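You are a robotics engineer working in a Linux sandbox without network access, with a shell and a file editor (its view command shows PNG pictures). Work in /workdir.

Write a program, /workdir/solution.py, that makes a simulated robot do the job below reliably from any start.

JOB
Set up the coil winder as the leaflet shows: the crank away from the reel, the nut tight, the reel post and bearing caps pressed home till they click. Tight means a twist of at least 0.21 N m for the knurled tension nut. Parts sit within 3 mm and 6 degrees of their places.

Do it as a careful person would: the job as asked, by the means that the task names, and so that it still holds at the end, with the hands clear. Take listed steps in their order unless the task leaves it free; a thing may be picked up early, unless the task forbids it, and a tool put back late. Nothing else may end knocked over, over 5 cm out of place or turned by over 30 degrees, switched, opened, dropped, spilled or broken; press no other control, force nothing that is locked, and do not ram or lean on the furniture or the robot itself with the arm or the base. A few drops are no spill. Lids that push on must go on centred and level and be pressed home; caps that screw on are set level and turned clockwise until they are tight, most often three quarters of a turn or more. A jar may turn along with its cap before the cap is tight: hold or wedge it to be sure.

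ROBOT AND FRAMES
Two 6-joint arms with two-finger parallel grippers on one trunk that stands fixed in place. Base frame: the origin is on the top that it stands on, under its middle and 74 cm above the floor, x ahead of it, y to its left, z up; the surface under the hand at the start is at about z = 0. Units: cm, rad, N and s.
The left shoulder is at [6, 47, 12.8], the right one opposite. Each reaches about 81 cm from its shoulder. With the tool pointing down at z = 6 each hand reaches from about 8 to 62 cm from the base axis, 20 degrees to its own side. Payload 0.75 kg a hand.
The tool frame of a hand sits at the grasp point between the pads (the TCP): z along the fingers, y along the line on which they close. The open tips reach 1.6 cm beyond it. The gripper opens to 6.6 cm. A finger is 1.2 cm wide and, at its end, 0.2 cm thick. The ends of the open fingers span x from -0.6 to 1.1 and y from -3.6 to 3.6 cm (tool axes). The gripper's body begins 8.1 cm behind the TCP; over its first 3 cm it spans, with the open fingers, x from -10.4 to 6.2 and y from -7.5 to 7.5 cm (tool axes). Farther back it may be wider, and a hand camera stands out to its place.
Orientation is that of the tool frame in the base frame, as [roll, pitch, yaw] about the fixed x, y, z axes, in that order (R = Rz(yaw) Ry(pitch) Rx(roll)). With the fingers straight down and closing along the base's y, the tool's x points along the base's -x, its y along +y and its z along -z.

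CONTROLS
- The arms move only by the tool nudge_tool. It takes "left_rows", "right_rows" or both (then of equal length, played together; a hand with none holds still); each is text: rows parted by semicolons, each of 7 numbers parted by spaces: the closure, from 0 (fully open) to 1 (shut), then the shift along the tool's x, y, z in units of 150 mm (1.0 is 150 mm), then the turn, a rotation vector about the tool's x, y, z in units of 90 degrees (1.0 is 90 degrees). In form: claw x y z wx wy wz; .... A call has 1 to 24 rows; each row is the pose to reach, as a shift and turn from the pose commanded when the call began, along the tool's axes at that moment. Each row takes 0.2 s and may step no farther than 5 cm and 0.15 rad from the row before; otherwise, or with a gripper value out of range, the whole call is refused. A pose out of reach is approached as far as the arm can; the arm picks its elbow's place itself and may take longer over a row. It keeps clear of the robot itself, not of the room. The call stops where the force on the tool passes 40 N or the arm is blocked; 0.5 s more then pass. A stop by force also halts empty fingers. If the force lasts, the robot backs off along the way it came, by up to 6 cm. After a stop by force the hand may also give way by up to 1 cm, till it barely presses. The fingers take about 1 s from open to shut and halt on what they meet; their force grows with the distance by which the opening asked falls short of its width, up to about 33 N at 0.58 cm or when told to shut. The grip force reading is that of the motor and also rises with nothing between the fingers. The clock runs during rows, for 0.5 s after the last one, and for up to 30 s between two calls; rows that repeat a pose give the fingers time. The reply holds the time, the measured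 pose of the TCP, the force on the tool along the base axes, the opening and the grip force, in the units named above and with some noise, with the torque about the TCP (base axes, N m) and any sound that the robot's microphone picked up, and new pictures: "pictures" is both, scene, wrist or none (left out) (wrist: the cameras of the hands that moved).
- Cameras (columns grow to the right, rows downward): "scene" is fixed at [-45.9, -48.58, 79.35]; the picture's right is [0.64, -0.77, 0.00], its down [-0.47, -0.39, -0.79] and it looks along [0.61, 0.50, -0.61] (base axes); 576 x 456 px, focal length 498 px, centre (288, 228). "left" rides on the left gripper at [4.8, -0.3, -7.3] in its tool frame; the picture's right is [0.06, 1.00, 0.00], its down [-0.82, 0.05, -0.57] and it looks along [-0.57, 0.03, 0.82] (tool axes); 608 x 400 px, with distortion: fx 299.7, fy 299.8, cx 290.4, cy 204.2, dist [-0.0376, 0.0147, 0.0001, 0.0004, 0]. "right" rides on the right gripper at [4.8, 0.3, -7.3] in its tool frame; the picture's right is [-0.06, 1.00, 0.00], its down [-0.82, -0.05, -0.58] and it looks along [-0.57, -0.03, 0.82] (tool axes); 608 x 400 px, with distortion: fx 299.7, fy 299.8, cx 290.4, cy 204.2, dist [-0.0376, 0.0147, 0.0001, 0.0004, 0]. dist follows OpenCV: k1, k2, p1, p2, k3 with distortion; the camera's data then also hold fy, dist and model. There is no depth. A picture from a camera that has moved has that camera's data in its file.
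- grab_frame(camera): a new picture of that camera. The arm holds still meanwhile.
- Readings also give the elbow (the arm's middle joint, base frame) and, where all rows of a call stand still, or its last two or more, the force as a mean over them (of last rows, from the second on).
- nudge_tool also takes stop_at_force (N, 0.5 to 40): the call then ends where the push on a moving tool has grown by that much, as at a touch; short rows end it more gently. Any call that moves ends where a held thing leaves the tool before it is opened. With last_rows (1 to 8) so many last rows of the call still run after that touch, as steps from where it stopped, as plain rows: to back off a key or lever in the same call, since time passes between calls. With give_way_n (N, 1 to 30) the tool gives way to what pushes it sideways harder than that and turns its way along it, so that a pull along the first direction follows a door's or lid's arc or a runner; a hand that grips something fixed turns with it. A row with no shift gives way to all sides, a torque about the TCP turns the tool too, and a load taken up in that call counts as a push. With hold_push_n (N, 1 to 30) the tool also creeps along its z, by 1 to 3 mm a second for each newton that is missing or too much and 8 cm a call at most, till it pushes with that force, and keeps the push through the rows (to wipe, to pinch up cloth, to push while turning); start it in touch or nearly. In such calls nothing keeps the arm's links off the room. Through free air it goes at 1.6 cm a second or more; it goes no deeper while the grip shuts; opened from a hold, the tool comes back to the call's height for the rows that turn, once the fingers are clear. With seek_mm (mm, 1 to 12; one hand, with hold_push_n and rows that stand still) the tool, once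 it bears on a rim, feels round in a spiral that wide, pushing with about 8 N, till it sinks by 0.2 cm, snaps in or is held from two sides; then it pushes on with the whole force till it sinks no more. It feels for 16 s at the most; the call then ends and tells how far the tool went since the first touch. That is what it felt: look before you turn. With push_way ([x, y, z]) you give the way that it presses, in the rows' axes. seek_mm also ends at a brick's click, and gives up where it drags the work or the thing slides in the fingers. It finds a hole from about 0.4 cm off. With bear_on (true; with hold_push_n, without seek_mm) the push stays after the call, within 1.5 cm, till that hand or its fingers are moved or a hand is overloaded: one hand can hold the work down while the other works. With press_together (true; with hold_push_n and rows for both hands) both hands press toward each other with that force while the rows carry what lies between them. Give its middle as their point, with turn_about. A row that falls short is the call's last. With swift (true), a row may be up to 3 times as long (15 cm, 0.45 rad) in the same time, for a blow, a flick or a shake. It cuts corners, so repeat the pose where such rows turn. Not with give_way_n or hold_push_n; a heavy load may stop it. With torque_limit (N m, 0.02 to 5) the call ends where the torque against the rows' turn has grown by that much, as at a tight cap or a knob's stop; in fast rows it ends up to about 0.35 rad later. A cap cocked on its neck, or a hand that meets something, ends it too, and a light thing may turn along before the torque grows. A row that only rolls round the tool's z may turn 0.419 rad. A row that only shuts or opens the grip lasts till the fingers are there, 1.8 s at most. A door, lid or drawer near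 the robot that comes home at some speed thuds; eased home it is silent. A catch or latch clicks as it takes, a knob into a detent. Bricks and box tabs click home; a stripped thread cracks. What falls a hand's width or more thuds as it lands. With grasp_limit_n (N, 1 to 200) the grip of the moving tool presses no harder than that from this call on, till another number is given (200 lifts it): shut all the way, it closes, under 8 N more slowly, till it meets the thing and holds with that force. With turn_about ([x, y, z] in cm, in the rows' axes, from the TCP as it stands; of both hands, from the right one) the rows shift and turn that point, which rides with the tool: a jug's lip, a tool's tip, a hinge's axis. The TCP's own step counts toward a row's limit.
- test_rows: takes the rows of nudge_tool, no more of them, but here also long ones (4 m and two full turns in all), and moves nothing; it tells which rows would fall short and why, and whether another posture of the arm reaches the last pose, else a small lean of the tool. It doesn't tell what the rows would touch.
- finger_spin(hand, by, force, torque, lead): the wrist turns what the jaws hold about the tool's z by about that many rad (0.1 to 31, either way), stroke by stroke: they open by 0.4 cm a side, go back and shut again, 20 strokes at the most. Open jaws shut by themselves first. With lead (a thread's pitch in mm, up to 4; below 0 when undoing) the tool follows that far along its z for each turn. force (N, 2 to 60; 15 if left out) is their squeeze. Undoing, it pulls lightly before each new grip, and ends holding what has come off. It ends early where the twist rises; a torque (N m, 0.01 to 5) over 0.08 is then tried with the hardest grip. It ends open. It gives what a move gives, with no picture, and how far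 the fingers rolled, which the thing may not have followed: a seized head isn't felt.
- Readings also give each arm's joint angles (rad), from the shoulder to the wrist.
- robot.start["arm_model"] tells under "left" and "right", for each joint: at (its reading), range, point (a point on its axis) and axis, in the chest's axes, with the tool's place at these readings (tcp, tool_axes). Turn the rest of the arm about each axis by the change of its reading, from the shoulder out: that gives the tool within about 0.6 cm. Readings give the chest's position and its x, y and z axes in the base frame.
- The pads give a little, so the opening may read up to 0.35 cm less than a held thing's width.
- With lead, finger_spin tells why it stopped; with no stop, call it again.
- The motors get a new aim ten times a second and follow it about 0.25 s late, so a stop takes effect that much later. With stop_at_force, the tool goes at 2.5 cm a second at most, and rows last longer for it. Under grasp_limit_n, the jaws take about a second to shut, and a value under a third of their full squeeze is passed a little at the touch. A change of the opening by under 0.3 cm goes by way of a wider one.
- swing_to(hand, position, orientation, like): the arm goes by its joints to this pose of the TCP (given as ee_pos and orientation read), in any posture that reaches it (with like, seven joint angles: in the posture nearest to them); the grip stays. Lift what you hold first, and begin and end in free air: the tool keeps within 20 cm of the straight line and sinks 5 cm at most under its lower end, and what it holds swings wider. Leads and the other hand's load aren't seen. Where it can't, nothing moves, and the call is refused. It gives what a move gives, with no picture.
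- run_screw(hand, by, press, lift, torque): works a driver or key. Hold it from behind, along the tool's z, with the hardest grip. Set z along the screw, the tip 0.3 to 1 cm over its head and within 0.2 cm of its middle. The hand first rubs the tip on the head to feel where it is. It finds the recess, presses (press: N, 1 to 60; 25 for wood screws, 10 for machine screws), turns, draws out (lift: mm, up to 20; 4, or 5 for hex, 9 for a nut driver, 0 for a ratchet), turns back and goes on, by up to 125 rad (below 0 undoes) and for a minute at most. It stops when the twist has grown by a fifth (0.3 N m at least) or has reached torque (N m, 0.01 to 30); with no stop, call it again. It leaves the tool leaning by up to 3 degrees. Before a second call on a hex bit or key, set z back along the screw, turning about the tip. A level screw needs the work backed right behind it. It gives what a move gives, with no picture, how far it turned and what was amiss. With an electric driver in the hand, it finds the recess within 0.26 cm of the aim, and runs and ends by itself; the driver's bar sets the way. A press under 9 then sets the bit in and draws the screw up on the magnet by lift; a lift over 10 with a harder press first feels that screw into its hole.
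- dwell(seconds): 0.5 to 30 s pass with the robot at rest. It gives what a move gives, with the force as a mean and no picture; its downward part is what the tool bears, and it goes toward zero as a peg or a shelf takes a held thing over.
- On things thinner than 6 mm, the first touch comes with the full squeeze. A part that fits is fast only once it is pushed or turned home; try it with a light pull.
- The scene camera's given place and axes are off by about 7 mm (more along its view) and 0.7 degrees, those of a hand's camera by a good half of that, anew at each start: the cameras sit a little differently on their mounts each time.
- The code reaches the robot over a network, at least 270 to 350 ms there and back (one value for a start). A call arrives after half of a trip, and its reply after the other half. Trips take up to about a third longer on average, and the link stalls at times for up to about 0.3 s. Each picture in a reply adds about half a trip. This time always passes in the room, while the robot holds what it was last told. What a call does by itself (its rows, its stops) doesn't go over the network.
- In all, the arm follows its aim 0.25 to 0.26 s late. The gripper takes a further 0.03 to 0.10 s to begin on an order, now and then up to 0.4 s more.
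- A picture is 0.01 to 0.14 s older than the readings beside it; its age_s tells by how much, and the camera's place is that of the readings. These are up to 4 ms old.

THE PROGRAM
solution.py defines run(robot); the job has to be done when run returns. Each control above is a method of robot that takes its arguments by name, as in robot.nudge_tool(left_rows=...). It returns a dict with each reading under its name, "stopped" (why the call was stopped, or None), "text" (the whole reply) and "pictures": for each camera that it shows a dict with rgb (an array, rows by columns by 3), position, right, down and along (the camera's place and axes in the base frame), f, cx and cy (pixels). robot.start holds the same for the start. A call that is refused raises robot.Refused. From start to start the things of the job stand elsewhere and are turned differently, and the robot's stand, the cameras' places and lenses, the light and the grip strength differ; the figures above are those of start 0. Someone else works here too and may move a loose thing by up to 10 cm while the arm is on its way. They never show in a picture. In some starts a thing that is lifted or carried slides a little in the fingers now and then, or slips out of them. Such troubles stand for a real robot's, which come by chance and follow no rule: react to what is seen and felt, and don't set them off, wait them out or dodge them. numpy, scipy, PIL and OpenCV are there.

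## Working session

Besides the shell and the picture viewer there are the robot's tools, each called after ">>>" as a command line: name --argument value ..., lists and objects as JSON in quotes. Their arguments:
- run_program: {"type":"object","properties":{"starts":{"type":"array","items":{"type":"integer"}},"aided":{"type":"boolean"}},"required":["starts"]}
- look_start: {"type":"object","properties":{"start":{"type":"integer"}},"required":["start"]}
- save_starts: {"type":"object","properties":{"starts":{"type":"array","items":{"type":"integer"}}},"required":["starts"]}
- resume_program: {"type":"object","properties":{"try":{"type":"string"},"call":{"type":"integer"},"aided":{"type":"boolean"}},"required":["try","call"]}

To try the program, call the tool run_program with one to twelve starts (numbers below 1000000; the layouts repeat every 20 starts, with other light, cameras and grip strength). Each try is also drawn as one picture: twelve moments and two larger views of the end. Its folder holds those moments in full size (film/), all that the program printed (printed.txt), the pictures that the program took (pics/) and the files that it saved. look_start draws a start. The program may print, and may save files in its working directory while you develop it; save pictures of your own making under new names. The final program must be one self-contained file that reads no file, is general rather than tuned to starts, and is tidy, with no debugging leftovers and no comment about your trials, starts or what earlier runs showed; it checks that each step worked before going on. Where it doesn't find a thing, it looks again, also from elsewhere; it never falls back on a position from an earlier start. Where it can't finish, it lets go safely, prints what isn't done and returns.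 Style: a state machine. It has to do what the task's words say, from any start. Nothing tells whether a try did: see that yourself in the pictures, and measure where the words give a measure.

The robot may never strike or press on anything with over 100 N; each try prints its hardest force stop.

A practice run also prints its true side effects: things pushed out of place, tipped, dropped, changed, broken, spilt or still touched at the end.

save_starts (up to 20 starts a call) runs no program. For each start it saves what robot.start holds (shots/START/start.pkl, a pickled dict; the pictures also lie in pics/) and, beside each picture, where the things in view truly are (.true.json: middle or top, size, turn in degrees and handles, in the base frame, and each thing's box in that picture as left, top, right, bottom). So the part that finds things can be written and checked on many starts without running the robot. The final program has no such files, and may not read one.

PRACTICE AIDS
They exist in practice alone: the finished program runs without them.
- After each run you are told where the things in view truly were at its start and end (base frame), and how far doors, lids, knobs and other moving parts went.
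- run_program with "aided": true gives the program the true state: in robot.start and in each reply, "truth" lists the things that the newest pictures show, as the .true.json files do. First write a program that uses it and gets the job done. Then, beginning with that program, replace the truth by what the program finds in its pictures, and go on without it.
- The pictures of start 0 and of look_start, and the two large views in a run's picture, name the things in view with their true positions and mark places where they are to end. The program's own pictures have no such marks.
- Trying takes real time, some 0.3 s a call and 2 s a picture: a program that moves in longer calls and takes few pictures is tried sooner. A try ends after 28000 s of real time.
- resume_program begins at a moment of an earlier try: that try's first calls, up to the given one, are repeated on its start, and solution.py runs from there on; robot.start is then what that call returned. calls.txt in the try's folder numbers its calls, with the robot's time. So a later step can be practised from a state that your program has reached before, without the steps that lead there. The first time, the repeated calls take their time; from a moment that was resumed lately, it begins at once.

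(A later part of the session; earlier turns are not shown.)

```bash
cd /workdir; sed -n 1,600p solution.py
```

```text
"""Sets up the coil winder in the order of its leaflet.

Each hand first calibrates itself on the winder's base plate and surveys the bench with its
camera. Parts are found by colour and located by fitting the edges of solid models to the
pictures. A state machine then takes every part through look, pick, fit and check; a part that
lies on its side, or that only the other hand can fit, is first stood on a free spot.

Lengths are in cm, angles in rad, forces in N.
"""
import copy
import itertools
import math
from dataclasses import dataclass, replace
from functools import cached_property

import cv2
import numpy as np
from scipy import ndimage
from scipy.spatial import ConvexHull
from scipy.spatial.transform import Rotation

DEG = math.pi / 180
X, Y, Z = np.eye(3)
TOOL_DOWN = np.diag([-1.0, 1.0, -1.0])


class Setback(Exception):
    """A step did not go as it should."""


# ------------------------------------------------------------------------------------ geometry

def norm(v):
    return np.linalg.norm(v, axis=-1)


def unit(v):
    return v / (norm(v)[..., None] + 1e-12)


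def wrap(angle, period=2 * math.pi):
    return (angle + period / 2) % period - period / 2


def rot(vector):
    """Rotation matrices of rotation vectors (any leading dimensions)."""
    vector = np.asarray(vector, float)
    return Rotation.from_rotvec(vector.reshape(-1, 3)).as_matrix().reshape(vector.shape + (3,))


def rotvec(matrix):
    return Rotation.from_matrix(matrix.reshape(-1, 3, 3)).as_rotvec().reshape(matrix.shape[:-1])


def turn_onto(a, b):
    """The smallest rotation that takes direction a to direction b."""
    axis = np.cross(a, b)
    return rot(unit(axis) * math.atan2(norm(axis), a @ b))


def apply(matrix, vector):
    return (matrix @ vector[..., None])[..., 0]


class Pose:
    """A rigid transform; p and R may have leading batch dimensions."""

    def __init__(self, p=(0, 0, 0), R=np.eye(3)):
        self.p, self.R = np.array(p, float), np.array(R, float)

    def __matmul__(self, other):
        return Pose(self.p + apply(self.R, other.p), self.R @ other.R)

    def __call__(self, points):
        return np.asarray(points, float) @ self.R.T + self.p

    def __add__(self, shift):
        return Pose(self.p + shift, self.R)

    def __getitem__(self, index):
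        return Pose(self.p[index], self.R[index])

    @staticmethod
    def stack(poses):
        return Pose([a.p for a in poses], [a.R for a in poses])

    def inv(self):
        back = np.swapaxes(self.R, -1, -2)
        return Pose(-apply(back, self.p), back)

    def moved(self, step):
        """Shifted and turned about its own origin by a 6-vector in the outer axes."""
        return Pose(self.p + step[..., :3], rot(step[..., 3:]) @ self.R)

    def minus(self, other):
        """The 6-vector by which `other` has to be moved to become this pose."""
        return np.concatenate([self.p - other.p, rotvec(self.R @ np.swapaxes(other.R, -1, -2))], -1)

    @property
    def yaw(self):
        return math.atan2(self.R[1, 0], self.R[0, 0])

    @property
    def tilt(self):
        return math.acos(np.clip(self.R[2, 2], -1, 1))


def level_pose(x, y, z, yaw=0.0):
    return Pose([x, y, z], rot(yaw * Z))


def even_turns(count):
    return Pose(np.zeros((count, 3)), rot(np.arange(count)[:, None] * 2 * math.pi / count * Z))


# ------------------------------------------------------------------------------------ pictures

class Lens:
    """Projection between a hand camera's own frame and its picture."""

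    def __init__(self, picture):
        self.focal = np.array([picture["f"], picture.get("fy", picture["f"])])
        self.centre = np.array([picture["cx"], picture["cy"]]) - 0.5
        self.dist = np.array(picture.get("dist", np.zeros(5)), float)
        self.shape = picture["rgb"].shape[:2]

    def project(self, points):
        flat = np.clip(points[..., :2] / np.maximum(points[..., 2:], 0.2), -3, 3)
        x, y = flat[..., 0], flat[..., 1]
        k1, k2, p1, p2, k3 = self.dist
        r2 = np.minimum(x * x + y * y, 2.0)
        gain = 1 + r2 * (k1 + r2 * (k2 + r2 * k3))
        bent = np.stack([x * gain + 2 * p1 * x * y + p2 * (r2 + 2 * x * x),
                         y * gain + 2 * p2 * x * y + p1 * (r2 + 2 * y * y)], -1)
        return bent * self.focal + self.centre


def sample(image, pixels):
    """Bilinear samples of an image, zero outside it."""
    flat = np.asarray(pixels, np.float32).reshape(-1, 2)
    grid = np.zeros((len(flat) // 1024 + 1, 1024, 2), np.float32)
    grid.reshape(-1, 2)[:len(flat)] = flat
    values = cv2.remap(image, grid, None, cv2.INTER_LINEAR)
    return values.reshape((-1,) + image.shape[2:])[:len(flat)].reshape(pixels.shape[:-1] + image.shape[2:])


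def edge_normals(lens, points, tangents):
    """Pixels of edge points given in the camera's frame, and the edges' normals in the picture."""
    pixels = lens.project(points)
    along = unit(lens.project(points + 0.01 * tangents) - pixels)
    return pixels, np.stack([along[:, 1], -along[:, 0]], -1)


def edge_peaks(image, pixels, normals, reach, keep=3):
    """The strongest colour steps within `reach` pixels along each normal: offsets and heights."""
    offsets = np.arange(-reach - 1.5, reach + 1.6, 0.5)
    along = np.stack([-normals[:, 1], normals[:, 0]], -1)[:, None]
    line = pixels[:, None] + offsets[:, None] * normals[:, None]
    profile = sum(sample(image, line + side * along).astype(np.float32) for side in (-1, 0, 1)) / 3
    slope = norm(profile[:, 2:] - profile[:, :-2])
    before, at, after = slope[:, :-2], slope[:, 1:-1], slope[:, 2:]
    height = np.where((at >= before) & (at > after), at, 0)
    place = offsets[2:-2] + 0.25 * (before - after) / np.minimum(before - 2 * at + after, -1e-6)
    best = np.argsort(-height * np.exp(-0.5 * (offsets[2:-2] / reach) ** 2), axis=1)[:, :keep]
    return np.take_along_axis(place, best, 1), np.take_along_axis(height, best, 1)


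def ramp(value, low, high):
    return np.clip((value - low) / (high - low), 0, 1)


def tones(rgb):
    """Redness, yellowness and brightness as logarithms, which light and colour cast only shift."""
    red, green, blue = np.moveaxis(np.log(rgb.astype(np.float32) + 8), -1, 0)
    return np.stack([red - green, green - blue, green], -1)


def colour_maps(image, wood):
    """How well each pixel suits each material, from 0 to 255; `wood` holds the bench top's tones."""
    red, yellow, light = np.moveaxis(tones(image) - wood, -1, 0)
    blue = ramp(yellow, -0.45, -0.6)
    green = ramp(red - 0.65 * np.minimum(yellow, 0), -0.17, -0.3)
    grey = ramp(yellow, -0.08, -0.2) * (1 - blue) * (1 - green)
    metal = ramp(red + yellow, -0.03, -0.13) * (1 - blue) * (1 - green)
    brass = ramp(yellow - np.maximum(red, 0), 0.14, 0.26)
    orange = ramp(red - 0.25 * yellow, 0.14, 0.24)
    plain = (1 - brass) * (1 - orange)
    maps = dict(blue=blue, green=green, metal=metal, brass=brass, orange=orange,
                white=grey * ramp(light, -0.4, 0.25), black=grey * ramp(light, 0, -0.5),
                cork=plain * ramp(red + yellow, -0.06, 0.2),
                crank=np.maximum(metal, orange * ramp(red - yellow, 0.35, 0.5)),
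                wood=plain * (1 - grey) * (1 - blue) * (1 - green) * ramp(light, -1.2, -0.8))
    return {name: (255 * share).astype(np.uint8) for name, share in maps.items()}


# Outline of the finger on the tool's +y side as its camera sees it, y counted from the pad:
# two points of the outer edge, the two corners of the tip, and a point of the inner edge.
FINGER_OUTLINE = np.array([[1.14, 0.811, 0.16], [0.852, 0.183, 1.6], [0.897, -0.007, 1.6],
                           [-0.131, -0.012, 1.6], [-1.899, 0.485, -3.22]])
FULL_OPENING = 6.6


def finger_outline(side, opening):
    return (FINGER_OUTLINE + opening / 2 * Y) * [1, side, 1]


class View:
    """A picture of a hand camera with the joint angles at which it was taken."""

    def __init__(self, arm, rgb, q, opening):
        self.arm, self.lens, self.q, self.opening = arm, arm.lens, q, opening
        self.image = cv2.GaussianBlur(np.ascontiguousarray(rgb, np.uint8), (0, 0), 0.7)
        self.update()

    def update(self):
        """Takes the camera's pose, and the area its fingers leave free, from the arm's model."""
        model = self.arm.model
        self.tool = model.tool(self.q)
        self.pose = self.tool @ model.mount
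        rows, columns = self.lens.shape
        self.free = np.zeros(self.lens.shape, np.uint8)
        self.free[2:-2, 2:-2] = 255
        for side in (-1, 1):
            outer, top, _, corner, inner = pixels = self.lens.project(
                model.mount.inv()(finger_outline(side, self.opening)))
            shoulder = outer + (outer - top) * 28 / max(outer[1] - top[1], 1)
            border = columns * (0.5 + side)
            shape = np.vstack([[border, shoulder[1]], shoulder, pixels, corner + 3 * (inner - corner),
                               [border, 2 * rows]]).round().astype(np.int32)
            cv2.fillPoly(self.free, [shape], 0)
            cv2.polylines(self.free, [shape], True, 0, 5)

    @cached_property
    def colours(self):
        return colour_maps(self.image, self.arm.wood)

    def local(self, points):
        return (points - self.pose.p) @ self.pose.R

    def project(self, points):
        return self.lens.project(self.local(points))

    def shows(self, points):
        local = self.local(points)
        return (sample(self.free, self.lens.project(local)) == 255) & (local[..., 2] > 2)


@dataclass
class Fit:
    """A shape's pose as fitted to pictures; `support` is the share of its edges that were found."""
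    pose: Pose
    support: float
    count: int
    information: np.ndarray


MIN_EDGE = 3.0
FREE = np.array([3, 3, 3, 0.2, 0.2, 0.2])


def match_edges(shape, pose, view, reach, hidden):
    """Edge offsets found in one view, and their derivative by a step of the shape's pose."""
    points, tangents = shape.edges(pose.inv()(view.pose.p))
    points, tangents = pose(points), tangents @ pose.R.T
    local = view.local(points)
    pixels, normals = edge_normals(view.lens, local, tangents @ view.pose.R)
    use = local[:, 2] > 2
    for side in (-1, 0, 1):
        use &= sample(view.free, pixels + side * min(reach, 4) * normals) == 255
    if hidden and use.any():
        use[use] = ~hidden(points[use], view)
    points, local, pixels, normals = points[use], local[use], pixels[use], normals[use]
    offsets, heights = edge_peaks(view.image, pixels, normals, reach)
    slope = np.c_[normals, -(normals * local[:, :2]).sum(1) / local[:, 2]] * view.lens.focal[0] / local[:, 2:]
    slope = slope @ view.pose.R.T
    return offsets, heights, np.c_[slope, np.cross(points - pose.p, slope)]


def edge_support(found, slope):
    """The share of edges found, with half the say for the direction in which the fewest were."""
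    across = (unit(slope[:, :2]) @ circle(1, count=24)[:12, :2].T) ** 4
    return float(found.mean() + ((found @ across + found.mean()) / (across.sum(0) + 1)).min()) / 2


def fit_shape(shape, guess, views, sigma, reaches=(4, 2), hidden=None, axes=np.eye(3), start=None):
    """Fits a shape's edges to views. `sigma` tells how far, along and about `axes`, `guess` may be off."""
    both = np.kron(np.eye(2), axes)
    stiffness = both @ np.diag(np.asarray(sigma, float) ** -2) @ both.T
    pose, support, count, information = start or guess, 0.0, 0, np.zeros((6, 6))
    for reach in reaches:
        matches = [match_edges(shape, pose, view, reach, hidden) for view in views]
        offsets, heights, slope = (np.concatenate(parts) for parts in zip(*matches))
        count = len(offsets)
        if count < 8:
            return Fit(pose, 0.0, count, np.zeros((6, 6)))
        trust = np.where(heights > MIN_EDGE, heights / (heights + 12), 0)
        trust *= heights / (heights.max(1, keepdims=True) + 1e-9)
        strayed, step = pose.minus(guess), np.zeros(6)
        for spread in np.geomspace(0.7 * reach, max(0.2 * reach, 0.6), 6):
            misses = offsets - (slope @ step)[:, None]
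            weights = trust * np.exp(-0.5 * (misses / spread) ** 2)
            weights /= (weights.sum(1, keepdims=True) + 0.3) * max(spread, 0.8) ** 2
            information = slope.T @ (slope * weights.sum(1)[:, None])
            pull = slope.T @ (weights * misses).sum(1) - stiffness @ (strayed + step)
            step += np.linalg.solve(information + stiffness, pull)
        support = edge_support(((abs(misses) < max(0.2 * reach, 1.0)) & (trust > 0.1)).any(1), slope)
        pose = pose.moved(step)
    return Fit(pose, support, count, information)


# ------------------------------------------------------------------------------- the base plate

PLATE_HALF = (7.19, 15.0)
PLATE_TOP = 2.4
POST_SOCKET = (1.8, 10.6)
PIN_HOLES = ((4.4, 3.6), (4.4, -3.4))
UPRIGHT_SOCKETS = ((-3.4, 1.0), (-3.4, -10.4))
PLATE_CUTS = [(POST_SOCKET, (0.938, 0.938)), ((-5.6, 8.64), (0.81, 3.93))]
PLATE_CUTS += [(socket, (1.535, 0.842)) for socket in UPRIGHT_SOCKETS]
PIN_HOLE_RADIUS = 0.63


class Outline:
    """A set of lines that are edges from wherever they are seen."""

    def __init__(self, segments, spacing):
        self.points, self.tangents = [], []
        for a, b in np.asarray(segments, float):
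            count = max(1, min(round(norm(b - a) / spacing), 30))
            self.points += [a + (b - a) * (k + 1) / (count + 1) for k in range(count)]
            self.tangents += [unit(b - a)] * count
        self.points, self.tangents = np.array(self.points), np.array(self.tangents)

    def edges(self, _eye):
        return self.points, self.tangents


def rectangle(centre, half, z=0.0):
    return np.array([[centre[0] + a * half[0], centre[1] + b * half[1], z]
                     for a, b in ((1, 1), (-1, 1), (-1, -1), (1, -1))])


def circle(radius, z=0.0, count=32, centre=(0, 0)):
    angles = np.arange(count) * 2 * math.pi / count
    return np.c_[centre[0] + radius * np.cos(angles), centre[1] + radius * np.sin(angles), np.full(count, z)]


PLATE_LOOPS = [rectangle((0, 0), PLATE_HALF)] + [rectangle(*cut) for cut in PLATE_CUTS]
PLATE_LOOPS += [circle(PIN_HOLE_RADIUS * 1.02, 0, 16, hole) for hole in PIN_HOLES]
PLATE = Outline([pair for loop in PLATE_LOOPS for pair in zip(loop, np.roll(loop, 1, 0))], 0.45)


def green(image):
    red, middle, blue = np.moveaxis(image.astype(np.float32), -1, 0)
    return (middle > 1.08 * red) & (middle > 1.02 * blue) & (middle > 50)


def search_plate(views, near=None):
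    """A rough pose of the plate from where the views are green, or None."""
    cell, half = 0.3, 60
    span = np.arange(-half, half + 1) * cell
    middle, margin = ((28, 0), 70) if near is None else (near.p[:2], 33)
    wide = np.arange(-half - margin, half + margin + 1) * cell
    grid = np.stack(np.broadcast_arrays(middle[0] + wide[:, None], middle[1] + wide, PLATE_TOP), -1)
    seen = sum((green(sample(view.image, view.project(grid))) * 2.0 - 1) * view.shows(grid) for view in views)
    best, found = 100 / cell ** 2, None
    for yaw in np.arange(-180, 180, 5) * DEG if near is None else near.yaw + np.arange(-18, 19, 3) * DEG:
        template = np.zeros((len(span), len(span)), np.float32)
        surround = rectangle((0, 0), np.add(PLATE_HALF, 2))
        for loop, value in zip([surround] + PLATE_LOOPS, [-1, 1] + [-5] * 6):
            corners = (loop @ rot(yaw * Z).T)[:, 1::-1] / cell + half
            cv2.fillPoly(template, [corners.round().astype(np.int32)], value)
        scores = cv2.matchTemplate(seen.astype(np.float32), template, cv2.TM_CCORR)
        i, j = np.unravel_index(scores.argmax(), scores.shape)
        if scores[i, j] > best:
            best, found = scores[i, j], Pose(grid[i + half, j + half], rot(yaw * Z))
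    return found


# --------------------------------------------------------------------------------- solid models

class Piece:
    """A convex body; a round one has its axis along z."""

    def __init__(self, corners, is_round=False):
        self.corners, self.is_round = np.array(corners, float), is_round
        low, high = self.corners.min(0), self.corners.max(0)
        self.middle, self.half = (low + high) / 2, (high - low) / 2
        self.hull = ConvexHull(self.corners)
        self.planes = np.unique(self.hull.equations.round(6), axis=0)

    def contains(self, points):
        return (points @ self.planes[:, :3].T + self.planes[:, 3] < 0).all(-1)

    def distance(self, points):
        """Signed distance of points from the box or cylinder round the piece."""
        beyond = abs(points - self.middle)
        if self.is_round:
            beyond = np.stack([norm(beyond[..., :2]), beyond[..., 2]], -1)
        beyond = beyond - self.half[-beyond.shape[-1]:]
        return norm(np.maximum(beyond, 0)) + np.minimum(beyond.max(-1), 0)

    def hides(self, points, eye):
        """Whether the piece lies between each point and the eye."""
        start = points @ self.planes[:, :3].T + self.planes[:, 3] + 0.004
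        rate = (eye - points) @ self.planes[:, :3].T + 1e-12
        cross = -start / rate
        return np.where(rate < 0, cross, 0).max(1) < np.where(rate > 0, cross, 1).min(1)

    def creases(self, spacing):
        """Points along the edges, each with the edge's direction and its two faces' normals."""
        hull = self.hull
        for face, neighbours in enumerate(hull.neighbors):
            for corner, other in enumerate(neighbours):
                first, second = hull.equations[[face, other], :3]
                if face < other and first @ second < 0.9999:
                    a, b = self.corners[np.delete(hull.simplices[face], corner)]
                    count = max(1, round(norm(b - a) / spacing))
                    yield from ((a + (b - a) * (k + 0.5) / count, unit(b - a), first, second) for k in range(count))


def turned(*profile, centre=(0, 0)):
    """A round piece through (radius, height) pairs."""
    count = 36 if max(radius for radius, _ in profile) > 1 else 24
    return Piece(np.vstack([circle(radius, z, count, centre) for radius, z in profile]), True)


def block(half, low, high, centre=(0, 0)):
    return Piece(np.vstack([rectangle(centre, half, z) for z in (low, high)]))


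def mirrored(half_depth, *outline):
    """Two prisms along y, with an outline of (x, z) pairs and its mirror image."""
    return [Piece([(side * x, y, z) for x, z in outline for y in (-half_depth, half_depth)]) for side in (-1, 1)]


class Solid:
    """A union of convex pieces, perhaps with a bore through it along z."""

    def __init__(self, *pieces, bore=0.0, spacing=0.2):
        self.pieces, self.bore = pieces, bore
        self.corners = np.vstack([piece.corners for piece in pieces])
        self.bounds = Piece(self.corners, all(piece.is_round for piece in pieces))
        self.middle, self.height = self.bounds.middle, self.corners[:, 2].max()
        self.radius = norm(self.corners - self.middle).max()
        creases = []
        for piece in pieces:
            own = np.array(list(piece.creases(spacing)))
            point, first, second = own[:, 0], 0.01 * own[:, 2], 0.01 * own[:, 3]
            covered = np.zeros((3, len(own)), bool)
            for other in set(pieces) - {piece}:
                covered |= other.contains(point + [first + second, first - second, second - first])
            creases.append(own[~covered.any(0) | (covered[0] & (covered[1] != covered[2]))])
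        for z, face in ((0, -Z), (self.height, Z)) if bore else ():
            creases.append([(point, unit(np.cross(Z, point)), face, 0 * Z) for point in circle(bore, z, 20)])
        self.points, self.tangents, self.first, self.second = np.concatenate(creases).transpose(1, 0, 2)
        on_end = np.maximum(abs(self.first[:, 2]), abs(self.second[:, 2])) > 0.99
        self.sharp = on_end | ((self.first * self.second).sum(1) < 0.6)
        spread = self.middle + self.bounds.half * np.random.default_rng(0).uniform(-1, 1, (4000, 3))
        self.inner = spread[self.distance(spread) < -0.15][:60]

    def distance(self, points):
        return np.min([piece.distance(points) for piece in self.pieces], 0)

    def hides(self, points, eye):
        return np.any([piece.hides(points, eye) for piece in self.pieces], 0)

    def edges(self, eye):
        """The outline and the sharp edges seen from a point given in the solid's own frame."""
        first, second = (((eye - self.points) * normal).sum(1) > 0 for normal in (self.first, self.second))
        seen = (first != second) | (self.sharp & first)
        seen[seen] = ~self.hides(self.points[seen], eye)
        return self.points[seen], self.tangents[seen]


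# ------------------------------------------------------------------------------------ the parts

@dataclass(eq=False)
class Kind:
    """A sort of part. Its frame has z along its axis and, but for the mandrel, starts at its foot.

    pinches: where it may be gripped, as (height, direction of the squeeze, width); along z only if hemmed in.
    ups:     the directions that point up when it rests on a level floor, as it is fitted first.
    turns:   in how many ways round its axis it fits.
    """
    name: str
    count: int
    colour: str
    solid: Solid
    pinches: list
    ups: tuple = (Z, X)
    turns: int = 36

    @cached_property
    def reversible(self):
        """Whether it is the same upside down."""
        return (self.solid.distance(2 * self.solid.middle - self.solid.inner) < 0).all()

    @cached_property
    def turnings(self):
        """The turns about its axis that leave it as it was."""
        return even_turns(self.turns)

    def resting(self, up, place, yaw=0.0):
        """Its pose on the floor point `place`."""
        turn = rot(yaw * Z) @ (rot(math.pi * X) if up[2] == -1 else turn_onto(up, Z))
        middle = turn @ self.solid.middle
        return Pose(np.subtract(place, [middle[0], middle[1], (self.solid.corners @ up).min()]), turn)


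PIN = Kind("guide pin", 2, "brass",
           Solid(turned((0.43, 0), (0.6, 0.17), (0.6, 4.43), (0.43, 4.6))), [(3.5, X, 1.2), (2.3, Z, 4.6)])
ROLLER = Kind("guide roller", 2, "white",
              Solid(turned((1.6, 0), (1.6, 0.6), (1.2, 1)), turned((1.2, 1), (1.6, 1.4), (1.6, 2)), bore=0.64),
              [(0.85, X, 3.2)])
POST = Kind("reel post", 1, "metal",
            Solid(block((0.9, 0.9), 0, 1.5), turned((1.6, 1.5), (1.6, 1.9)),
                  turned((0.6, 1.9), (0.6, 7.55), (0.48, 7.67)), turned((0.39, 7.67), (0.39, 9.3), (0.3, 9.4))),
            [(height, rot(angle * DEG * Z) @ X, 1.2) for height in (6.3, 3.8) for angle in range(0, 90, 10)],
            (Z, unit(X - 0.161 * Z)), 4)
DISC = Kind("cork brake disc", 1, "cork", Solid(turned((2.2, 0), (2.2, 0.8)), bore=0.65), [(0.75, X, 4.4)])
REEL = Kind("copper wire reel", 1, "orange",
            Solid(turned((2.8, 0), (2.8, 0.3)), turned((2.5, 0.3), (2.5, 3.7)), turned((2.8, 3.7), (2.8, 4)), bore=0.7),
            [(3.3, X, 5.6)])
COLLAR = Kind("blue collar", 1, "blue", Solid(turned((1.6, 0), (1.6, 1.2)), bore=0.65), [(0.8, X, 3.2)])
NUT = Kind("knurled tension nut", 1, "brass",
           Solid(turned((0.98, 0), (0.98, 0.4)), turned((1.48, 0.4), (1.48, 1.36), (1.44, 1.4)), bore=0.475),
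           [(0.9, X, 3.0)], (Z, X, -Z))
UPRIGHT = Kind("winder upright", 2, "metal",
               Solid(block((1.5, 0.8), 0, 1.6), block((2, 0.8), 1.6, 6.4),
                     *mirrored(0.8, (0.54, 6.4), (2, 6.4), (2, 7.7), (1.9, 7.8), (0.73, 7.8), (0.54, 7.61))),
               [(5.2, Y, 1.6), (6.0, X, 4.0)], (Z, Y, X, -Z), 2)
MANDREL = Kind("crank mandrel", 1, "crank",
               Solid(turned((0.5, -7.1), (0.5, -4.8)), turned((0.85, -4.8), (1, -4.65), (1, 4.65), (0.85, 4.8)),
                     turned((0.5, 4.8), (0.5, 7.3)), turned((2.15, 7.3), (2.25, 7.4), (2.25, 8.2), (2.15, 8.3)),
                     spacing=0.35),
               [(1.0, X, 2.0)], (unit(X + 0.104 * Z),))
CAP = Kind("bearing cap", 2, "black",
           Solid(Piece([*block((2.4, 0.9), 0.8, 1.7).corners, *rectangle((0, 0), (2.3, 0.8), 1.8)]),
                 *mirrored(0.9, (2.06, 0.8), (2.4, 0.8), (2.4, 0), (2.18, 0), (2.06, 0.12))),
           [(1.35, Y, 1.8), (1.0, X, 4.8), (1.15, Z, 1.3)], (Z, Y, -Z, X), 2)
KINDS = (PIN, ROLLER, POST, DISC, REEL, COLLAR, NUT, UPRIGHT, MANDREL, CAP)


@dataclass(eq=False)
class Part:
    kind: Kind
    pose: Pose
    likeness: float = 0.0
    examined: bool = False
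    fitted: bool = False

    @property
    def middle(self):
        return self.pose(self.kind.solid.middle)

    @property
    def corners(self):
        return self.pose(self.kind.solid.corners)

    @property
    def on_end(self):
        """Whether its axis is vertical, either way up."""
        return abs(self.pose.R[2, 2]) > 0.99

    def hides(self, points, eye):
        inward = self.pose.inv()
        return self.kind.solid.hides(inward(points), inward(eye))


@dataclass(eq=False)
class Step:
    """A part's seat in the plate's frame, how far it slides to get there, and whether it clicks home."""
    kind: Kind
    seat: Pose
    depth: float
    clicks: bool = False


NUT_TRAVEL, NUT_PITCH = 0.75, 0.125
LEAFLET = [*(Step(PIN, Pose([*hole, -1.6]), 1.6) for hole in PIN_HOLES),
           *(Step(ROLLER, Pose([*hole, 0]), 3.0) for hole in PIN_HOLES),
           Step(POST, Pose([*POST_SOCKET, -1.5]), 1.5, True),
           Step(DISC, Pose([*POST_SOCKET, 0.4]), 7.5),
           Step(REEL, Pose([*POST_SOCKET, 1.2]), 6.7),
           Step(COLLAR, Pose([*POST_SOCKET, 5.2]), 2.7),
           Step(NUT, Pose([*POST_SOCKET, 6.4 + NUT_TRAVEL]), 0.8),
           *(Step(UPRIGHT, Pose([*socket, -1.6]), 1.6) for socket in UPRIGHT_SOCKETS),
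           Step(MANDREL, Pose([*np.mean(UPRIGHT_SOCKETS, 0), 5.3], rot(90 * DEG * X)), 1.4),
           *(Step(CAP, Pose([*socket, 5.4]), 0.8, True) for socket in UPRIGHT_SOCKETS)]


# ------------------------------------------------------------------- kinematics and calibration

HAND_LENGTH = 20.0
ARM_LENGTH = 60.6
WRIST_REACH = 59.6


def pose_of(reply, hand):
```

```bash
cd /workdir; sed -n 600,1090p solution.py
```

```text
def pose_of(reply, hand):
    return Pose(reply[hand + "_ee_pos"], Rotation.from_euler("xyz", reply[hand + "_orientation"]).as_matrix())


class ArmModel:
    """An arm's kinematics as its motors read them, and the errors that give the true pose.

    errors: joint offsets (6), then a shift and turn each of the arm's foot (6) and its tool (6).
    """
    ERROR_SIGMA = np.r_[np.array([1.0, 0.7, 0.7, 3, 2, 2]) * DEG, [0.1] * 3, [0.2 * DEG] * 3,
                        [0.1] * 3, [0.3 * DEG] * 3]

    def __init__(self, start, hand):
        given = start["arm_model"][hand]
        self.joints = [k for k, axis in enumerate(given["axis"]) if any(axis)]
        chest = Pose(start["chest position"], Rotation.from_matrix(np.transpose(start["chest axes"])).as_matrix())
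        self.home = np.array(given["at"])[self.joints]
        self.limits = np.array(given["range"])[self.joints]
        self.points = chest(given["point"])[self.joints]
        self.axes = unit(np.array(given["axis"])[self.joints] @ chest.R.T)
        self.tcp = chest @ Pose(given["tcp"], Rotation.from_matrix(np.transpose(given["tool_axes"])).as_matrix())
        self.shoulder = self.points[1]
        self.signs = np.array([1, 1, 1, 1, 1, 1] if hand == "left" else [-1, 1, 1, -1, 1, -1])
        self.errors = np.zeros(len(self.ERROR_SIGMA))
        picture = start["pictures"][hand]
        axes = Rotation.from_matrix(np.transpose([picture[k] for k in ("right", "down", "along")])).as_matrix()
        self.mount = pose_of(start, hand).inv() @ Pose(picture["position"], axes)

    def chain(self, q):
        """The tool's pose as read at joint angles q, and the joints' points and axes."""
        turns = rot(self.axes * (q - self.home)[..., None])
        link = Pose(np.zeros(q.shape[:-1] + (3,)), np.broadcast_to(np.eye(3), q.shape[:-1] + (3, 3)))
        points, axes = [], []
        for k in range(6):
            points.append(link.p + link.R @ self.points[k])
            axes.append(link.R @ self.axes[k])
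            link = link @ Pose(self.points[k] - turns[..., k, :, :] @ self.points[k], turns[..., k, :, :])
        return link @ self.tcp, np.stack(points, -2), np.stack(axes, -2)

    def tool(self, q, errors=None):
        """The true pose of the fingers at joint angles q."""
        errors = self.errors if errors is None else errors
        foot = Pose(self.shoulder).moved(errors[..., 6:12]) @ Pose(-self.shoulder)
        return foot @ self.chain(q + errors[..., :6])[0] @ Pose().moved(errors[..., 12:18])

    def solve(self, pose, q):
        """The joint angles near q at which the tool is read at `pose`."""
        q = np.broadcast_to(q, pose.p.shape[:-1] + (6,))
        for _ in range(25):
            now, points, axes = self.chain(q)
            miss = pose.minus(now)
            if abs(miss).max() < 1e-5:
                break
            slope = np.concatenate([np.cross(axes, now.p[..., None, :] - points), 20 * axes], -1)
            normal = slope @ np.swapaxes(slope, -1, -2) + 1e-3 * np.eye(6)
            step = np.linalg.solve(normal, slope @ (miss * [1, 1, 1, 20, 20, 20])[..., None])[..., 0]
            q = q + step / np.maximum(1, 2.5 * abs(step[..., :5]).max(-1, keepdims=True))
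        return q

    def joints_for(self, pose):
        """Joint angles that truly bring the fingers to `pose`; NaN where there are none."""
        foot = Pose(self.shoulder).moved(self.errors[6:12]) @ Pose(-self.shoulder)
        pose = foot.inv() @ pose @ Pose().moved(self.errors[12:18]).inv()
        wrist = pose.p - HAND_LENGTH * pose.R[..., 2] - self.shoulder
        near = (norm(wrist) < WRIST_REACH) & (norm(wrist[..., :2]) > 8)
        wrist, pose = wrist[near], pose[near]
        azimuth = np.arctan2(wrist[:, 1], wrist[:, 0])
        bend = np.arccos(norm(wrist) / ARM_LENGTH)
        shoulder, elbow = np.arccos(unit(wrist)[:, 2]) - bend - 0.2, 2 * bend + 0.2
        hand = rot(-(shoulder + elbow)[:, None] * Y) @ rot(-azimuth[:, None] * Z) @ pose.R
        seed = np.c_[-azimuth, shoulder, elbow, -np.arctan2(hand[:, 1, 2], hand[:, 0, 2]),
                     np.arccos(np.clip(hand[:, 2, 2], -1, 1)), -np.arctan2(hand[:, 2, 1], -hand[:, 2, 0])]
        q = np.full(near.shape + (6,), np.nan)
        if near.any():
            q[near] = wrap(self.solve(pose, seed * self.signs) - self.errors[:6])
        within = ((q > self.limits[:, 0] + 0.05) & (q < self.limits[:, 1] - 0.05)).all(-1)
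        within &= (q[..., 4] > 0.12) & (abs(q[..., 3]) < 2)
        return np.where(within[..., None], q, np.nan)


def find_mount(arm, views):
    """Places a hand's camera relative to its fingers, which alone stay sharp in the mean picture."""
    mean = View(arm, np.mean([view.image for view in views], 0, np.float32).round(), views[0].q, FULL_OPENING)
    mean.pose, mean.free = arm.model.mount, np.full(arm.lens.shape, 255, np.uint8)
    outlines = [finger_outline(side, np.mean([view.opening for view in views])) for side in (-1, 1)]
    fingers = Outline([line[k:k + 2] for line in outlines for k in (0, 2, 3)], 0.13)
    shifts = itertools.product(np.linspace(-1.8, 1.8, 11), np.linspace(-1.8, 1.8, 11), np.linspace(-1.8, 1.8, 5))
    fits = [fit_shape(fingers, Pose(), [mean], [0.8] * 3 + [0.3 * DEG] * 3, (12, 5, 2),
                      start=Pose(mean.pose.R @ shift)) for shift in shifts]
    best = max(fits, key=lambda fit: fit.support)
    if best.support < 0.93:
        raise Setback(f"the {arm.name} camera does not show its fingers")
    arm.model.mount = best.pose.inv() @ arm.model.mount
    for view in views:
        view.update()


@dataclass
class Sighting:
    """A thing's pose in a camera's frame; `weight` whitens a miss given in that frame."""
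    arm: object
    q: np.ndarray
    thing: object
    pose: Pose
    weight: np.ndarray


def sighting(view, thing, fit, floor=0.02):
    both = np.kron(np.eye(2), view.pose.R)
    spread = np.linalg.inv(both.T @ fit.information @ both + 1e-3 * np.eye(6))
    spread += np.diag([floor] * 3 + [floor / 20] * 3) ** 2
    return Sighting(view.arm, view.q, thing, view.pose.inv() @ fit.pose, np.linalg.cholesky(np.linalg.inv(spread)).T)


def calibrate(arms, sightings):
    """Adjusts both arms' errors, and the level poses of the things sighted, to all sightings."""
    things = list({id(seen.thing): seen.thing for seen in sightings}.values())
    size, delta = len(ArmModel.ERROR_SIGMA), 1e-5
    column = {id(thing): len(arms) * size + 3 * k for k, thing in enumerate(things)}
    level = np.eye(6)[[0, 1, 5]]
    stiffness = np.r_[np.tile(ArmModel.ERROR_SIGMA, len(arms)), np.tile([5, 5, 0.3], len(things))] ** -2.0
    for scale in (300, 30, 10, 4, 4, 4):
        normal = np.diag(stiffness)
        pull = -stiffness * np.concatenate([arm.model.errors for arm in arms] + [np.zeros(3 * len(things))])
        for index, arm in enumerate(arms):
            own = [seen for seen in sightings if seen.arm is arm]
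            if not own:
                continue
            q, measured = np.array([seen.q for seen in own]), Pose.stack([seen.pose for seen in own])
            places = Pose.stack([seen.thing.pose for seen in own])
            errors = arm.model.errors + np.vstack([np.zeros(size), delta * np.eye(size)])[:, None]
            cameras = (arm.model.tool(q, errors) @ arm.model.mount).inv()
            misses = np.concatenate([(cameras @ places).minus(measured),
                                     (cameras[0] @ places.moved(delta * level[:, None])).minus(measured)])
            misses = apply(np.array([seen.weight for seen in own]), misses)
            for k, seen in enumerate(own):
                columns = np.r_[index * size + np.arange(size), column[id(seen.thing)] + np.arange(3)]
                slope = (misses[1:, k] - misses[0, k]) / delta
                trust = 1 / (1 + (norm(misses[0, k]) / scale) ** 2)
                normal[np.ix_(columns, columns)] += trust * slope @ slope.T
                pull[columns] -= trust * slope @ misses[0, k]
        step = np.linalg.solve(normal, pull)
        for index, arm in enumerate(arms):
            arm.model.errors = arm.model.errors + step[index * size:(index + 1) * size]
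        for thing in things:
            thing.pose = thing.pose.moved(step[column[id(thing)]:][:3] @ level)


# ---------------------------------------------------------------------------------- moving an arm

PAD = np.array([0.38, 0.0, 1.0])
EMPTY = 0.7
TRIED, REFUSED = 1.0, 5.0


class Arm:
    """Moves one hand by true poses, making up for the sag and the friction of its joints."""
    ROW_SHIFT, ROW_TURN, ROWS = 4.6, 0.14, 24
    STIFFNESS = np.array([4300, 26500, 22700, 7800, 3700, 1040])

    def __init__(self, robot, name):
        self.robot, self.name, self.side = robot, name, 1 if name == "left" else -1
        self.model = ArmModel(robot.start, name)
        self.lens = Lens(robot.start["pictures"][name])
        self.opening_asked, self.bias, self.clicks = FULL_OPENING, np.zeros(6), 0
        self.wood, self.aim_known = None, False
        self.load = self.gripped = self.held = None
        self.shunned = []
        self.parking = Pose([30, 42 * self.side, 24], TOOL_DOWN)
        self.read(robot.start)
        self.goal, self.aim = self.q, pose_of(robot.start, name)

    def read(self, reply):
        self.reply = reply
        angles = np.array(reply[self.name + "_joint angles"])[self.model.joints]
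        self.q = self.model.solve(pose_of(reply, self.name), angles)
        self.opening = reply[self.name + "_width"]
        heard = reply.get("heard") or ""
        self.clicks += heard.count("snap") + heard.count("click") - heard.count("pop")

    @property
    def tool(self):
        return self.model.tool(self.q)

    @property
    def twist_felt(self):
        """The torque (N m) against a clockwise turn of the wrist."""
        return -pose_of(self.reply, self.name).R[:, 2] @ self.reply[self.name + "_moment"]

    def joints_for(self, pose):
        q = self.model.joints_for(pose)
        if np.isnan(q).any():
            raise Setback(f"a pose is out of the {self.name} arm's reach")
        return q

    def lead(self, q, travel):
        """How far the motors must be aimed beyond joint angles q to get there by `travel`."""
        reach = norm(self.model.chain(q)[1][..., 4, :2] - self.model.shoulder[:2])[..., None]
        sag = np.array([0, 6.3, -7.3, 0, 0, 0]) - reach * [0, 0.55, 0, 0, 0, 0]
        friction = np.array([1.3, 1.5, 6.0, 2.5, 2.6, 1.7]) + reach * [0, 0.18, 0, 0, 0, 0]
        return (sag + friction * np.clip(travel / 0.003, -1, 1)) / 1000 + self.bias

    def dislike(self, tools):
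        """The cost of tool poses for being like those that have been tried or refused."""
        return sum(weight * np.exp(-norm(tools.minus(pose) / np.repeat([0.35, 17 * DEG], 3)) ** 2)
                   for pose, weight in self.shunned)

    def rows_for(self, steps):
        """The argument that tells the robot to make these steps from the motors' aim."""
        closure = float(np.clip(1 - self.opening_asked / FULL_OPENING, 0, 1))
        rows = steps / np.repeat([15, math.pi / 2], 3)
        return {self.name + "_rows": ";".join(" ".join(f"{v:.6f}" for v in (closure, *row)) for row in rows)}

    def allows(self, path):
        """Asks the robot whether it would go through rows of joint angles."""
        path = path[::-(len(path) // self.ROWS + 1)][::-1]
        aims = self.model.chain(path + self.lead(path, np.diff(path, axis=0, prepend=[self.q])))[0]
        steps = (self.aim.inv() @ aims).minus(Pose())
        for before, turn in itertools.pairwise(steps[:, 3:]):
            if norm(turn - before) > math.pi:
                turn -= 2 * math.pi * unit(turn)
        return "fall short" not in self.robot.test_rows(**self.rows_for(steps))["text"]

    def send(self, aims, picture=False, **options):
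        """Leads the motors' aim through these poses, in as many rows and calls as it takes."""
        rows, turn = [], self.ROW_TURN * (3 if options.get("swift") else 1)
        for before, after in zip([self.aim] + aims, aims):
            step = after.minus(before)
            count = int(max(norm(step[:3]) / self.ROW_SHIFT, norm(step[3:]) / turn)) + 1
            rows += [before.moved(step * (k + 1) / count) for k in range(count)]
        while rows:
            batch, rows = Pose.stack(rows[:self.ROWS]), rows[self.ROWS:]
            pictures = "wrist" if picture and not rows else "none"
            steps = (self.aim.inv() @ batch).minus(Pose())
            self.read(self.robot.nudge_tool(pictures=pictures, **self.rows_for(steps), **options))
            self.aim = batch[-1]
            if self.reply["stopped"] or "out of reach" in self.reply["text"]:
                self.shunned.append((self.model.tool(self.goal), REFUSED))
                self.goal, self.aim, self.aim_known = self.q, pose_of(self.reply, self.name), False
                raise Setback(f"the {self.name} arm stopped: {self.reply['stopped'] or 'out of reach'}")

    def follow(self, path, opening=None, rest=0, **options):
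        """Goes through rows of joint angles and then stands still for `rest` rows."""
        path = np.atleast_2d(path)
        self.opening_asked = self.opening_asked if opening is None else opening
        aims = self.model.chain(path + self.lead(path, np.diff(path, axis=0, prepend=[self.q])))[0]
        self.goal = path[-1]
        self.send([aims[k] for k in range(len(path))] + [aims[-1]] * rest, **options)

    def rows_between(self, start, end, shift=3.5):
        poses = self.model.chain(np.linspace(start, end, 13))[0]
        steps = poses[1:].minus(poses[:-1])
        count = int(12 * max(norm(steps[:, :3]).max() / shift, norm(steps[:, 3:]).max() / 0.125)) + 1
        return np.linspace(start, end, count + 1)[1:]

    def line(self, pose, step=2.0, **options):
        """Goes straight to a pose, `step` cm a row."""
        start = self.model.tool(self.goal)
        way = pose.minus(start)
        count = int(max(norm(way[:3]) / step, norm(way[3:]) / 0.1)) + 1
        self.follow(self.joints_for(start.moved(np.linspace(0, way, count + 1)[1:])), **options)

    def give(self):
        """How far each joint's aim must be led for the fingers to press down with one newton."""
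        tool, points, axes = self.model.chain(self.q + self.model.errors[:6])
        return -np.cross(axes, tool(PAD) - points)[:, 2] / self.STIFFNESS

    def press(self, force, **options):
        """Presses down where the hand is, free of side forces."""
        self.follow(self.q + np.outer([0.5, 1, 1], force * self.give()), **options)

    def wiggle(self, force, size):
        """Presses down while the hand makes a small circle and turns to and fro, which frees a part that binds."""
        steps = np.zeros((17, 6))
        steps[:8, :3] = circle(size, count=8)
        steps[8:, 5] = 0.35 * size * np.sin(np.linspace(0, 2 * math.pi, 9))
        poses = (self.tool @ Pose(PAD)).moved(steps) @ Pose(-PAD)
        self.follow(self.joints_for(poses) + force * self.give())
        self.press(force)

    def twist(self, torque):
        """Turns the wrist clockwise in small steps till it meets this torque (N m); gives the torque felt twice."""
        felt, followed, start = [0.0, self.twist_felt], 0.0, self.q[5]
        while sorted(felt)[-2] < torque and len(felt) < 50 and abs(self.q[5]) < self.model.limits[5, 1] - 0.15:
            if abs(self.q[5] - start) > (0.1 if max(felt[-2:]) < 0.3 * torque else 0.5):
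                break
            step = np.clip(100 * (1.1 * torque - felt[-1]) / self.STIFFNESS[5] + 0.7 * followed, 0.002, 0.05)
            before = self.q[5]
            self.follow(self.goal - self.side * step * np.eye(6)[5], rest=2)
            followed = self.side * (before - self.q[5])
            felt.append(self.twist_felt)
        return sorted(felt)[-2]

    def rise(self, height):
        """Goes straight up by a height, or as far as the arm reaches."""
        poses = self.model.tool(self.goal).moved(np.linspace(0, height, 21)[:, None] * np.eye(6)[2])
        reached = np.cumprod(~np.isnan(self.model.joints_for(poses)[:, 0])).sum()
        if reached:
            self.line(poses[reached - 1], step=1.0)

    def settle(self, pose, heights=(0.9, 0.55, 0.25, 0)):
        """Comes down on a pose in short steps, each making up for the error of the one before."""
        for height in heights:
            self.line(pose + height * Z)
            self.learn()

    def gets_to(self, pose, tolerance, **options):
        """Comes down on a pose, correcting itself unless something holds it up; tells whether it got there."""
        for _ in range(3):
            self.learn()
            self.line(pose, **options)
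            error = self.tool.p - pose.p
            if norm(error) < tolerance or error[2] > 0.7 * tolerance:
                break
        return norm(error) < tolerance

    def sink(self, pose, force, free_below=0.0):
        """Lowers the hand toward a pose, and beyond, till it bears on something; gives the height left."""
        force = max(force, 0.3 / (self.give() ** 2 @ self.STIFFNESS))
        height, stalls = self.tool.p[2] - pose.p[2], 0
        while stalls < 2 and height > -0.8:
            if stalls:
                self.follow(self.joints_for(pose + (height - 0.08) * Z) + force * self.give())
            else:
                self.line(pose + (height - (0.85 if 1 < height < free_below else 0.3)) * Z, step=0.4)
            height, before = self.tool.p[2] - pose.p[2], height
            stalls = stalls + 1 if before - height < 0.08 else 0
        return height

    def learn(self):
        """Takes part of the error left by a move in free air into the next ones."""
        self.bias = np.clip(self.bias + 0.5 * (self.goal - self.q), -0.04, 0.04)

    def grip(self, opening, **options):
        """Moves the fingers alone."""
        self.opening_asked = opening
        self.send([self.aim] * 2, **options)

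    def grips(self, width):
        return -0.45 < self.opening - width < 0.15

    def swing(self, q):
        """Goes to joint angles by an absolute order, after which the motors' aim is known again."""
        self.goal, self.bias, self.aim_known = q, np.zeros(6), True
        self.aim = self.model.chain(q + self.lead(q, 0 * q))[0]
        like = np.zeros(7)
        like[self.model.joints] = q
        self.read(self.robot.swing_to(hand=self.name, position=self.aim.p.tolist(), like=like.tolist(),
                                      orientation=Rotation.from_matrix(self.aim.R).as_euler("xyz").tolist()))

    def look(self):
        if self.name not in (self.reply.get("pictures") or {}):
            self.send([self.aim], picture=True)
        return View(self, self.reply["pictures"].pop(self.name)["rgb"], self.q, self.opening)


# ----------------------------------------------------------------------- keeping clear of things

PLATE_BODY = block(PLATE_HALF, -PLATE_TOP, 0)
# The empty rack and the mandrel's cradle, in the frame of the plate that they are screwed down with.
RACK = block((5.0, 7.3), -PLATE_TOP, -0.55, (7.55, 25.5))
CRADLE = [block((1.8, 6.4), -PLATE_TOP, -1.9, (6.0, -25.5))]
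CRADLE += [block((1.8, 0.7), -PLATE_TOP, 0.9, (6.0, y)) for y in (-19.8, -31.2)]
IN_CRADLE = Pose([6.0, -25.5, 0.6], rot(90 * DEG * X))
# The robot's camera mast: its foot, and the pole that leans back from it.
MAST = [(turned((5.2, 0), (5.2, 11)), Pose()), (turned((3.6, 0), (3.6, 52)), Pose([0, 0, 8], rot(-18 * DEG * Y)))]
ARM_FOOT = [turned((10.6, 0), (10.6, 2.2)), turned((7.0, 0), (7.0, 17))]
# The room round a shoulder that the robot itself keeps the hand out of.
GUARDED = turned((9.4, -13), (9.4, -5.4))
# Ways over things: the hand's least height, and the wrist's greatest distance from the shoulder.
OVERPASSES = ((13, 60), (18, 60), (24, 60), (24, 40), (30, 32))


def hand_spheres(opening):
    """Spheres (x, y, z, radius) that cover the hand, with a margin, in the tool's frame."""
    spheres = []
    for back in (0, 0.4, 0.8, 1.3, 1.9, 2.6, 3.4, 4.3, 5.3, 6.6, 8.2):
        spread, radius = min(back, 6.6), 0.06 + 0.07 * back
        for x in np.linspace(-0.15 - 0.39 * spread, 0.92 + 0.28 * spread, 3):
            for y in (radius, 0.2 + 0.42 * spread):
                spheres += [(x, side * (opening / 2 + y), 1.6 - back, radius) for side in (-1, 1)]
    spheres += [(x, y, -9.5, 2.2) for x in (-2.3, 1.2) for y in np.linspace(-6.6, 6.6, 7)]
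    spheres += [(x, y, -12.2, 3.2) for x in (-6, -10) for y in (-1, 1)]
    spheres += [(4.8, 0, -7.6, 2.4), (3, 0, -8.5, 1.5), (0, 0, -13, 4.5), (0, 0, -17, 4.8), (0, 0, -20, 4.8)]
    return np.array(spheres)


def part_spheres(solid):
    points = np.vstack([piece.corners[::3 if piece.is_round else 1] for piece in solid.pieces])
    return np.c_[np.vstack([points, (points + solid.middle) / 2]), np.full(2 * len(points), 0.1)]


def placed(poses, spheres):
    """Centres of spheres as carried by each of the poses."""
    return spheres[:, :3] @ np.swapaxes(poses.R, -1, -2) + poses.p[..., None, :]


class Bench:
    """What is known to be on the bench. `leeway` is taken off the hand's margins where a part is hemmed in."""

    def __init__(self, arms):
        self.pose, self.clutter, self.parts, self.phantoms = None, Clutter(), [], []
        self.leeway = 0.0
        self.others = MAST + [(piece, Pose(arm.model.shoulder * [1, 1, 0])) for arm in arms for piece in ARM_FOOT]

    def missing(self):
        return [kind for kind in KINDS if sum(part.kind is kind for part in self.parts) < kind.count]

    def loose(self):
        return [part for part in self.parts if not part.fitted]

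    def obstacles(self, skip):
        fixed = [(piece, self.pose) for piece in [PLATE_BODY, RACK] + CRADLE] if self.pose else []
        return self.others + fixed + [(piece, part.pose) for part in self.parts if part not in skip
                                      for piece in part.kind.solid.pieces]

    def floor(self, points):
        """The points on the bench top, the plate or the rack that lie under these."""
        local, height = self.pose.inv()(points), 0
        for piece in (PLATE_BODY, RACK):
            over = (abs(local - piece.middle) < piece.half)[..., :2].all(-1)
            height = np.where(over, 2 * piece.half[2], height)
        return points * [1, 1, 0] + height[..., None] * Z

    def gap(self, centres, radii, skip=(), enough=3.0):
        """For each set of spheres its least distance from anything but the bench top, up to `enough`."""
        least = np.where((centres[..., 2] < radii).any(-1), -1.0, enough)
        low, high = centres.min((0, 1)), centres.max((0, 1))
        for piece, pose in self.obstacles(skip):
            corners, margin = pose(piece.corners), enough + radii.max()
            if (corners.min(0) < high + margin).all() and (corners.max(0) > low - margin).all():
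                near = (centres[..., 2] - radii).min(0) < corners[:, 2].max() + enough
                distances = piece.distance(pose.inv()(centres[:, near])) - radii[near]
                least = np.minimum(least, distances.min(-1, initial=enough))
        return least

    def clearance(self, arm, q, spheres, skip=()):
        """The gap round an arm and its hand at each row of joint angles; negative where a row is NaN."""
        result, good = np.full(len(q), -9.0), ~np.isnan(q).any(-1)
        if good.any():
            model = arm.model
            _, joints, axes = model.chain(q[good] + model.errors[:6])
            elbow, wrist = joints[:, 2], joints[:, 4]
            heel = elbow - 5 * unit(np.cross(axes[:, 2], elbow - model.shoulder))
            links = np.stack([heel] + [elbow + (wrist - elbow) * share for share in np.arange(0, 1, 0.17)], 1)
            centres = np.concatenate([placed(model.tool(q[good]), spheres), links], 1)
            radii = np.r_[spheres[:, 3], 2.2, 5.5, 5, 4.5, 4, 4, 4]
            guard = GUARDED.distance(placed(model.chain(q[good])[0], spheres) - model.shoulder) - spheres[:, 3]
            result[good] = np.min([self.gap(centres, radii, skip), (self.clutter.distance(centres) - radii).min(-1),
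                                   (0.4 * guard + 0.1 * guard * abs(guard)).min(-1)], 0)
        return result + self.leeway

    def hider(self, subject):
        """A test for which points of `subject` the other things hide from a view."""
        def hidden(points, view):
            eye, inward = view.pose.p, self.pose.inv()
            result = np.any([piece.hides(inward(points + 0.02 * Z), inward(eye))
                             for piece in (PLATE_BODY, RACK)], 0)
            rays = unit(points - eye)
            for part in self.parts:
                close = norm(np.cross(rays, part.middle - eye)) < part.kind.solid.radius
                if part is not subject and close.any():
                    result[close] |= part.hides(points[close], eye)
            return result
        return hidden


def raised(arm, q, height, farthest):
    """Joint angles with the hand lifted to a height and drawn in, or pushed out, to suit it."""
    model = arm.model
    tool, points, _ = model.chain(q + model.errors[:6])
    wrist = points[4] - model.shoulder
    rise = wrist[2] + max(0, height - tool.p[2])
    out = np.clip(norm(wrist[:2]), 29, min(farthest, math.sqrt(max((WRIST_REACH - 2) ** 2 - rise ** 2, 900))))
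    bend = math.acos(min(1, math.hypot(out, rise) / ARM_LENGTH))
    shoulder, elbow = np.array([math.atan2(out, rise) - bend - 0.2, 2 * bend + 0.2]) - model.errors[1:3]
    pitch = np.clip(q[[1, 2, 4]].sum() - shoulder - elbow, 0.4, model.limits[4, 1] - 0.1)
    return np.array([q[0], shoulder, elbow, q[3], pitch, q[5]])


def route(bench, arm, start, goal, spheres, skip=()):
    """Rows of joint angles that take the hand from `start` to `goal` clear of everything; none if there is no way."""
    ends, best = np.array([start, goal]), (-1.0, [])
    room = bench.clearance(arm, ends, spheres, skip)
    above = arm.model.joints_for(arm.model.tool(ends) + 6 * Z)
    above = np.where(np.isnan(above), ends, above)
    detours = [[]] + [[first, raised(arm, first, *over), raised(arm, last, *over), last]
                      for first, last in (ends, above) for over in OVERPASSES]
    for detour in detours:
        legs = [(a, b) for a, b in itertools.pairwise([start, *detour, goal]) if b is goal or (a != b).any()]
        fine = np.vstack([arm.rows_between(a, b, 1.5) for a, b in legs])
```

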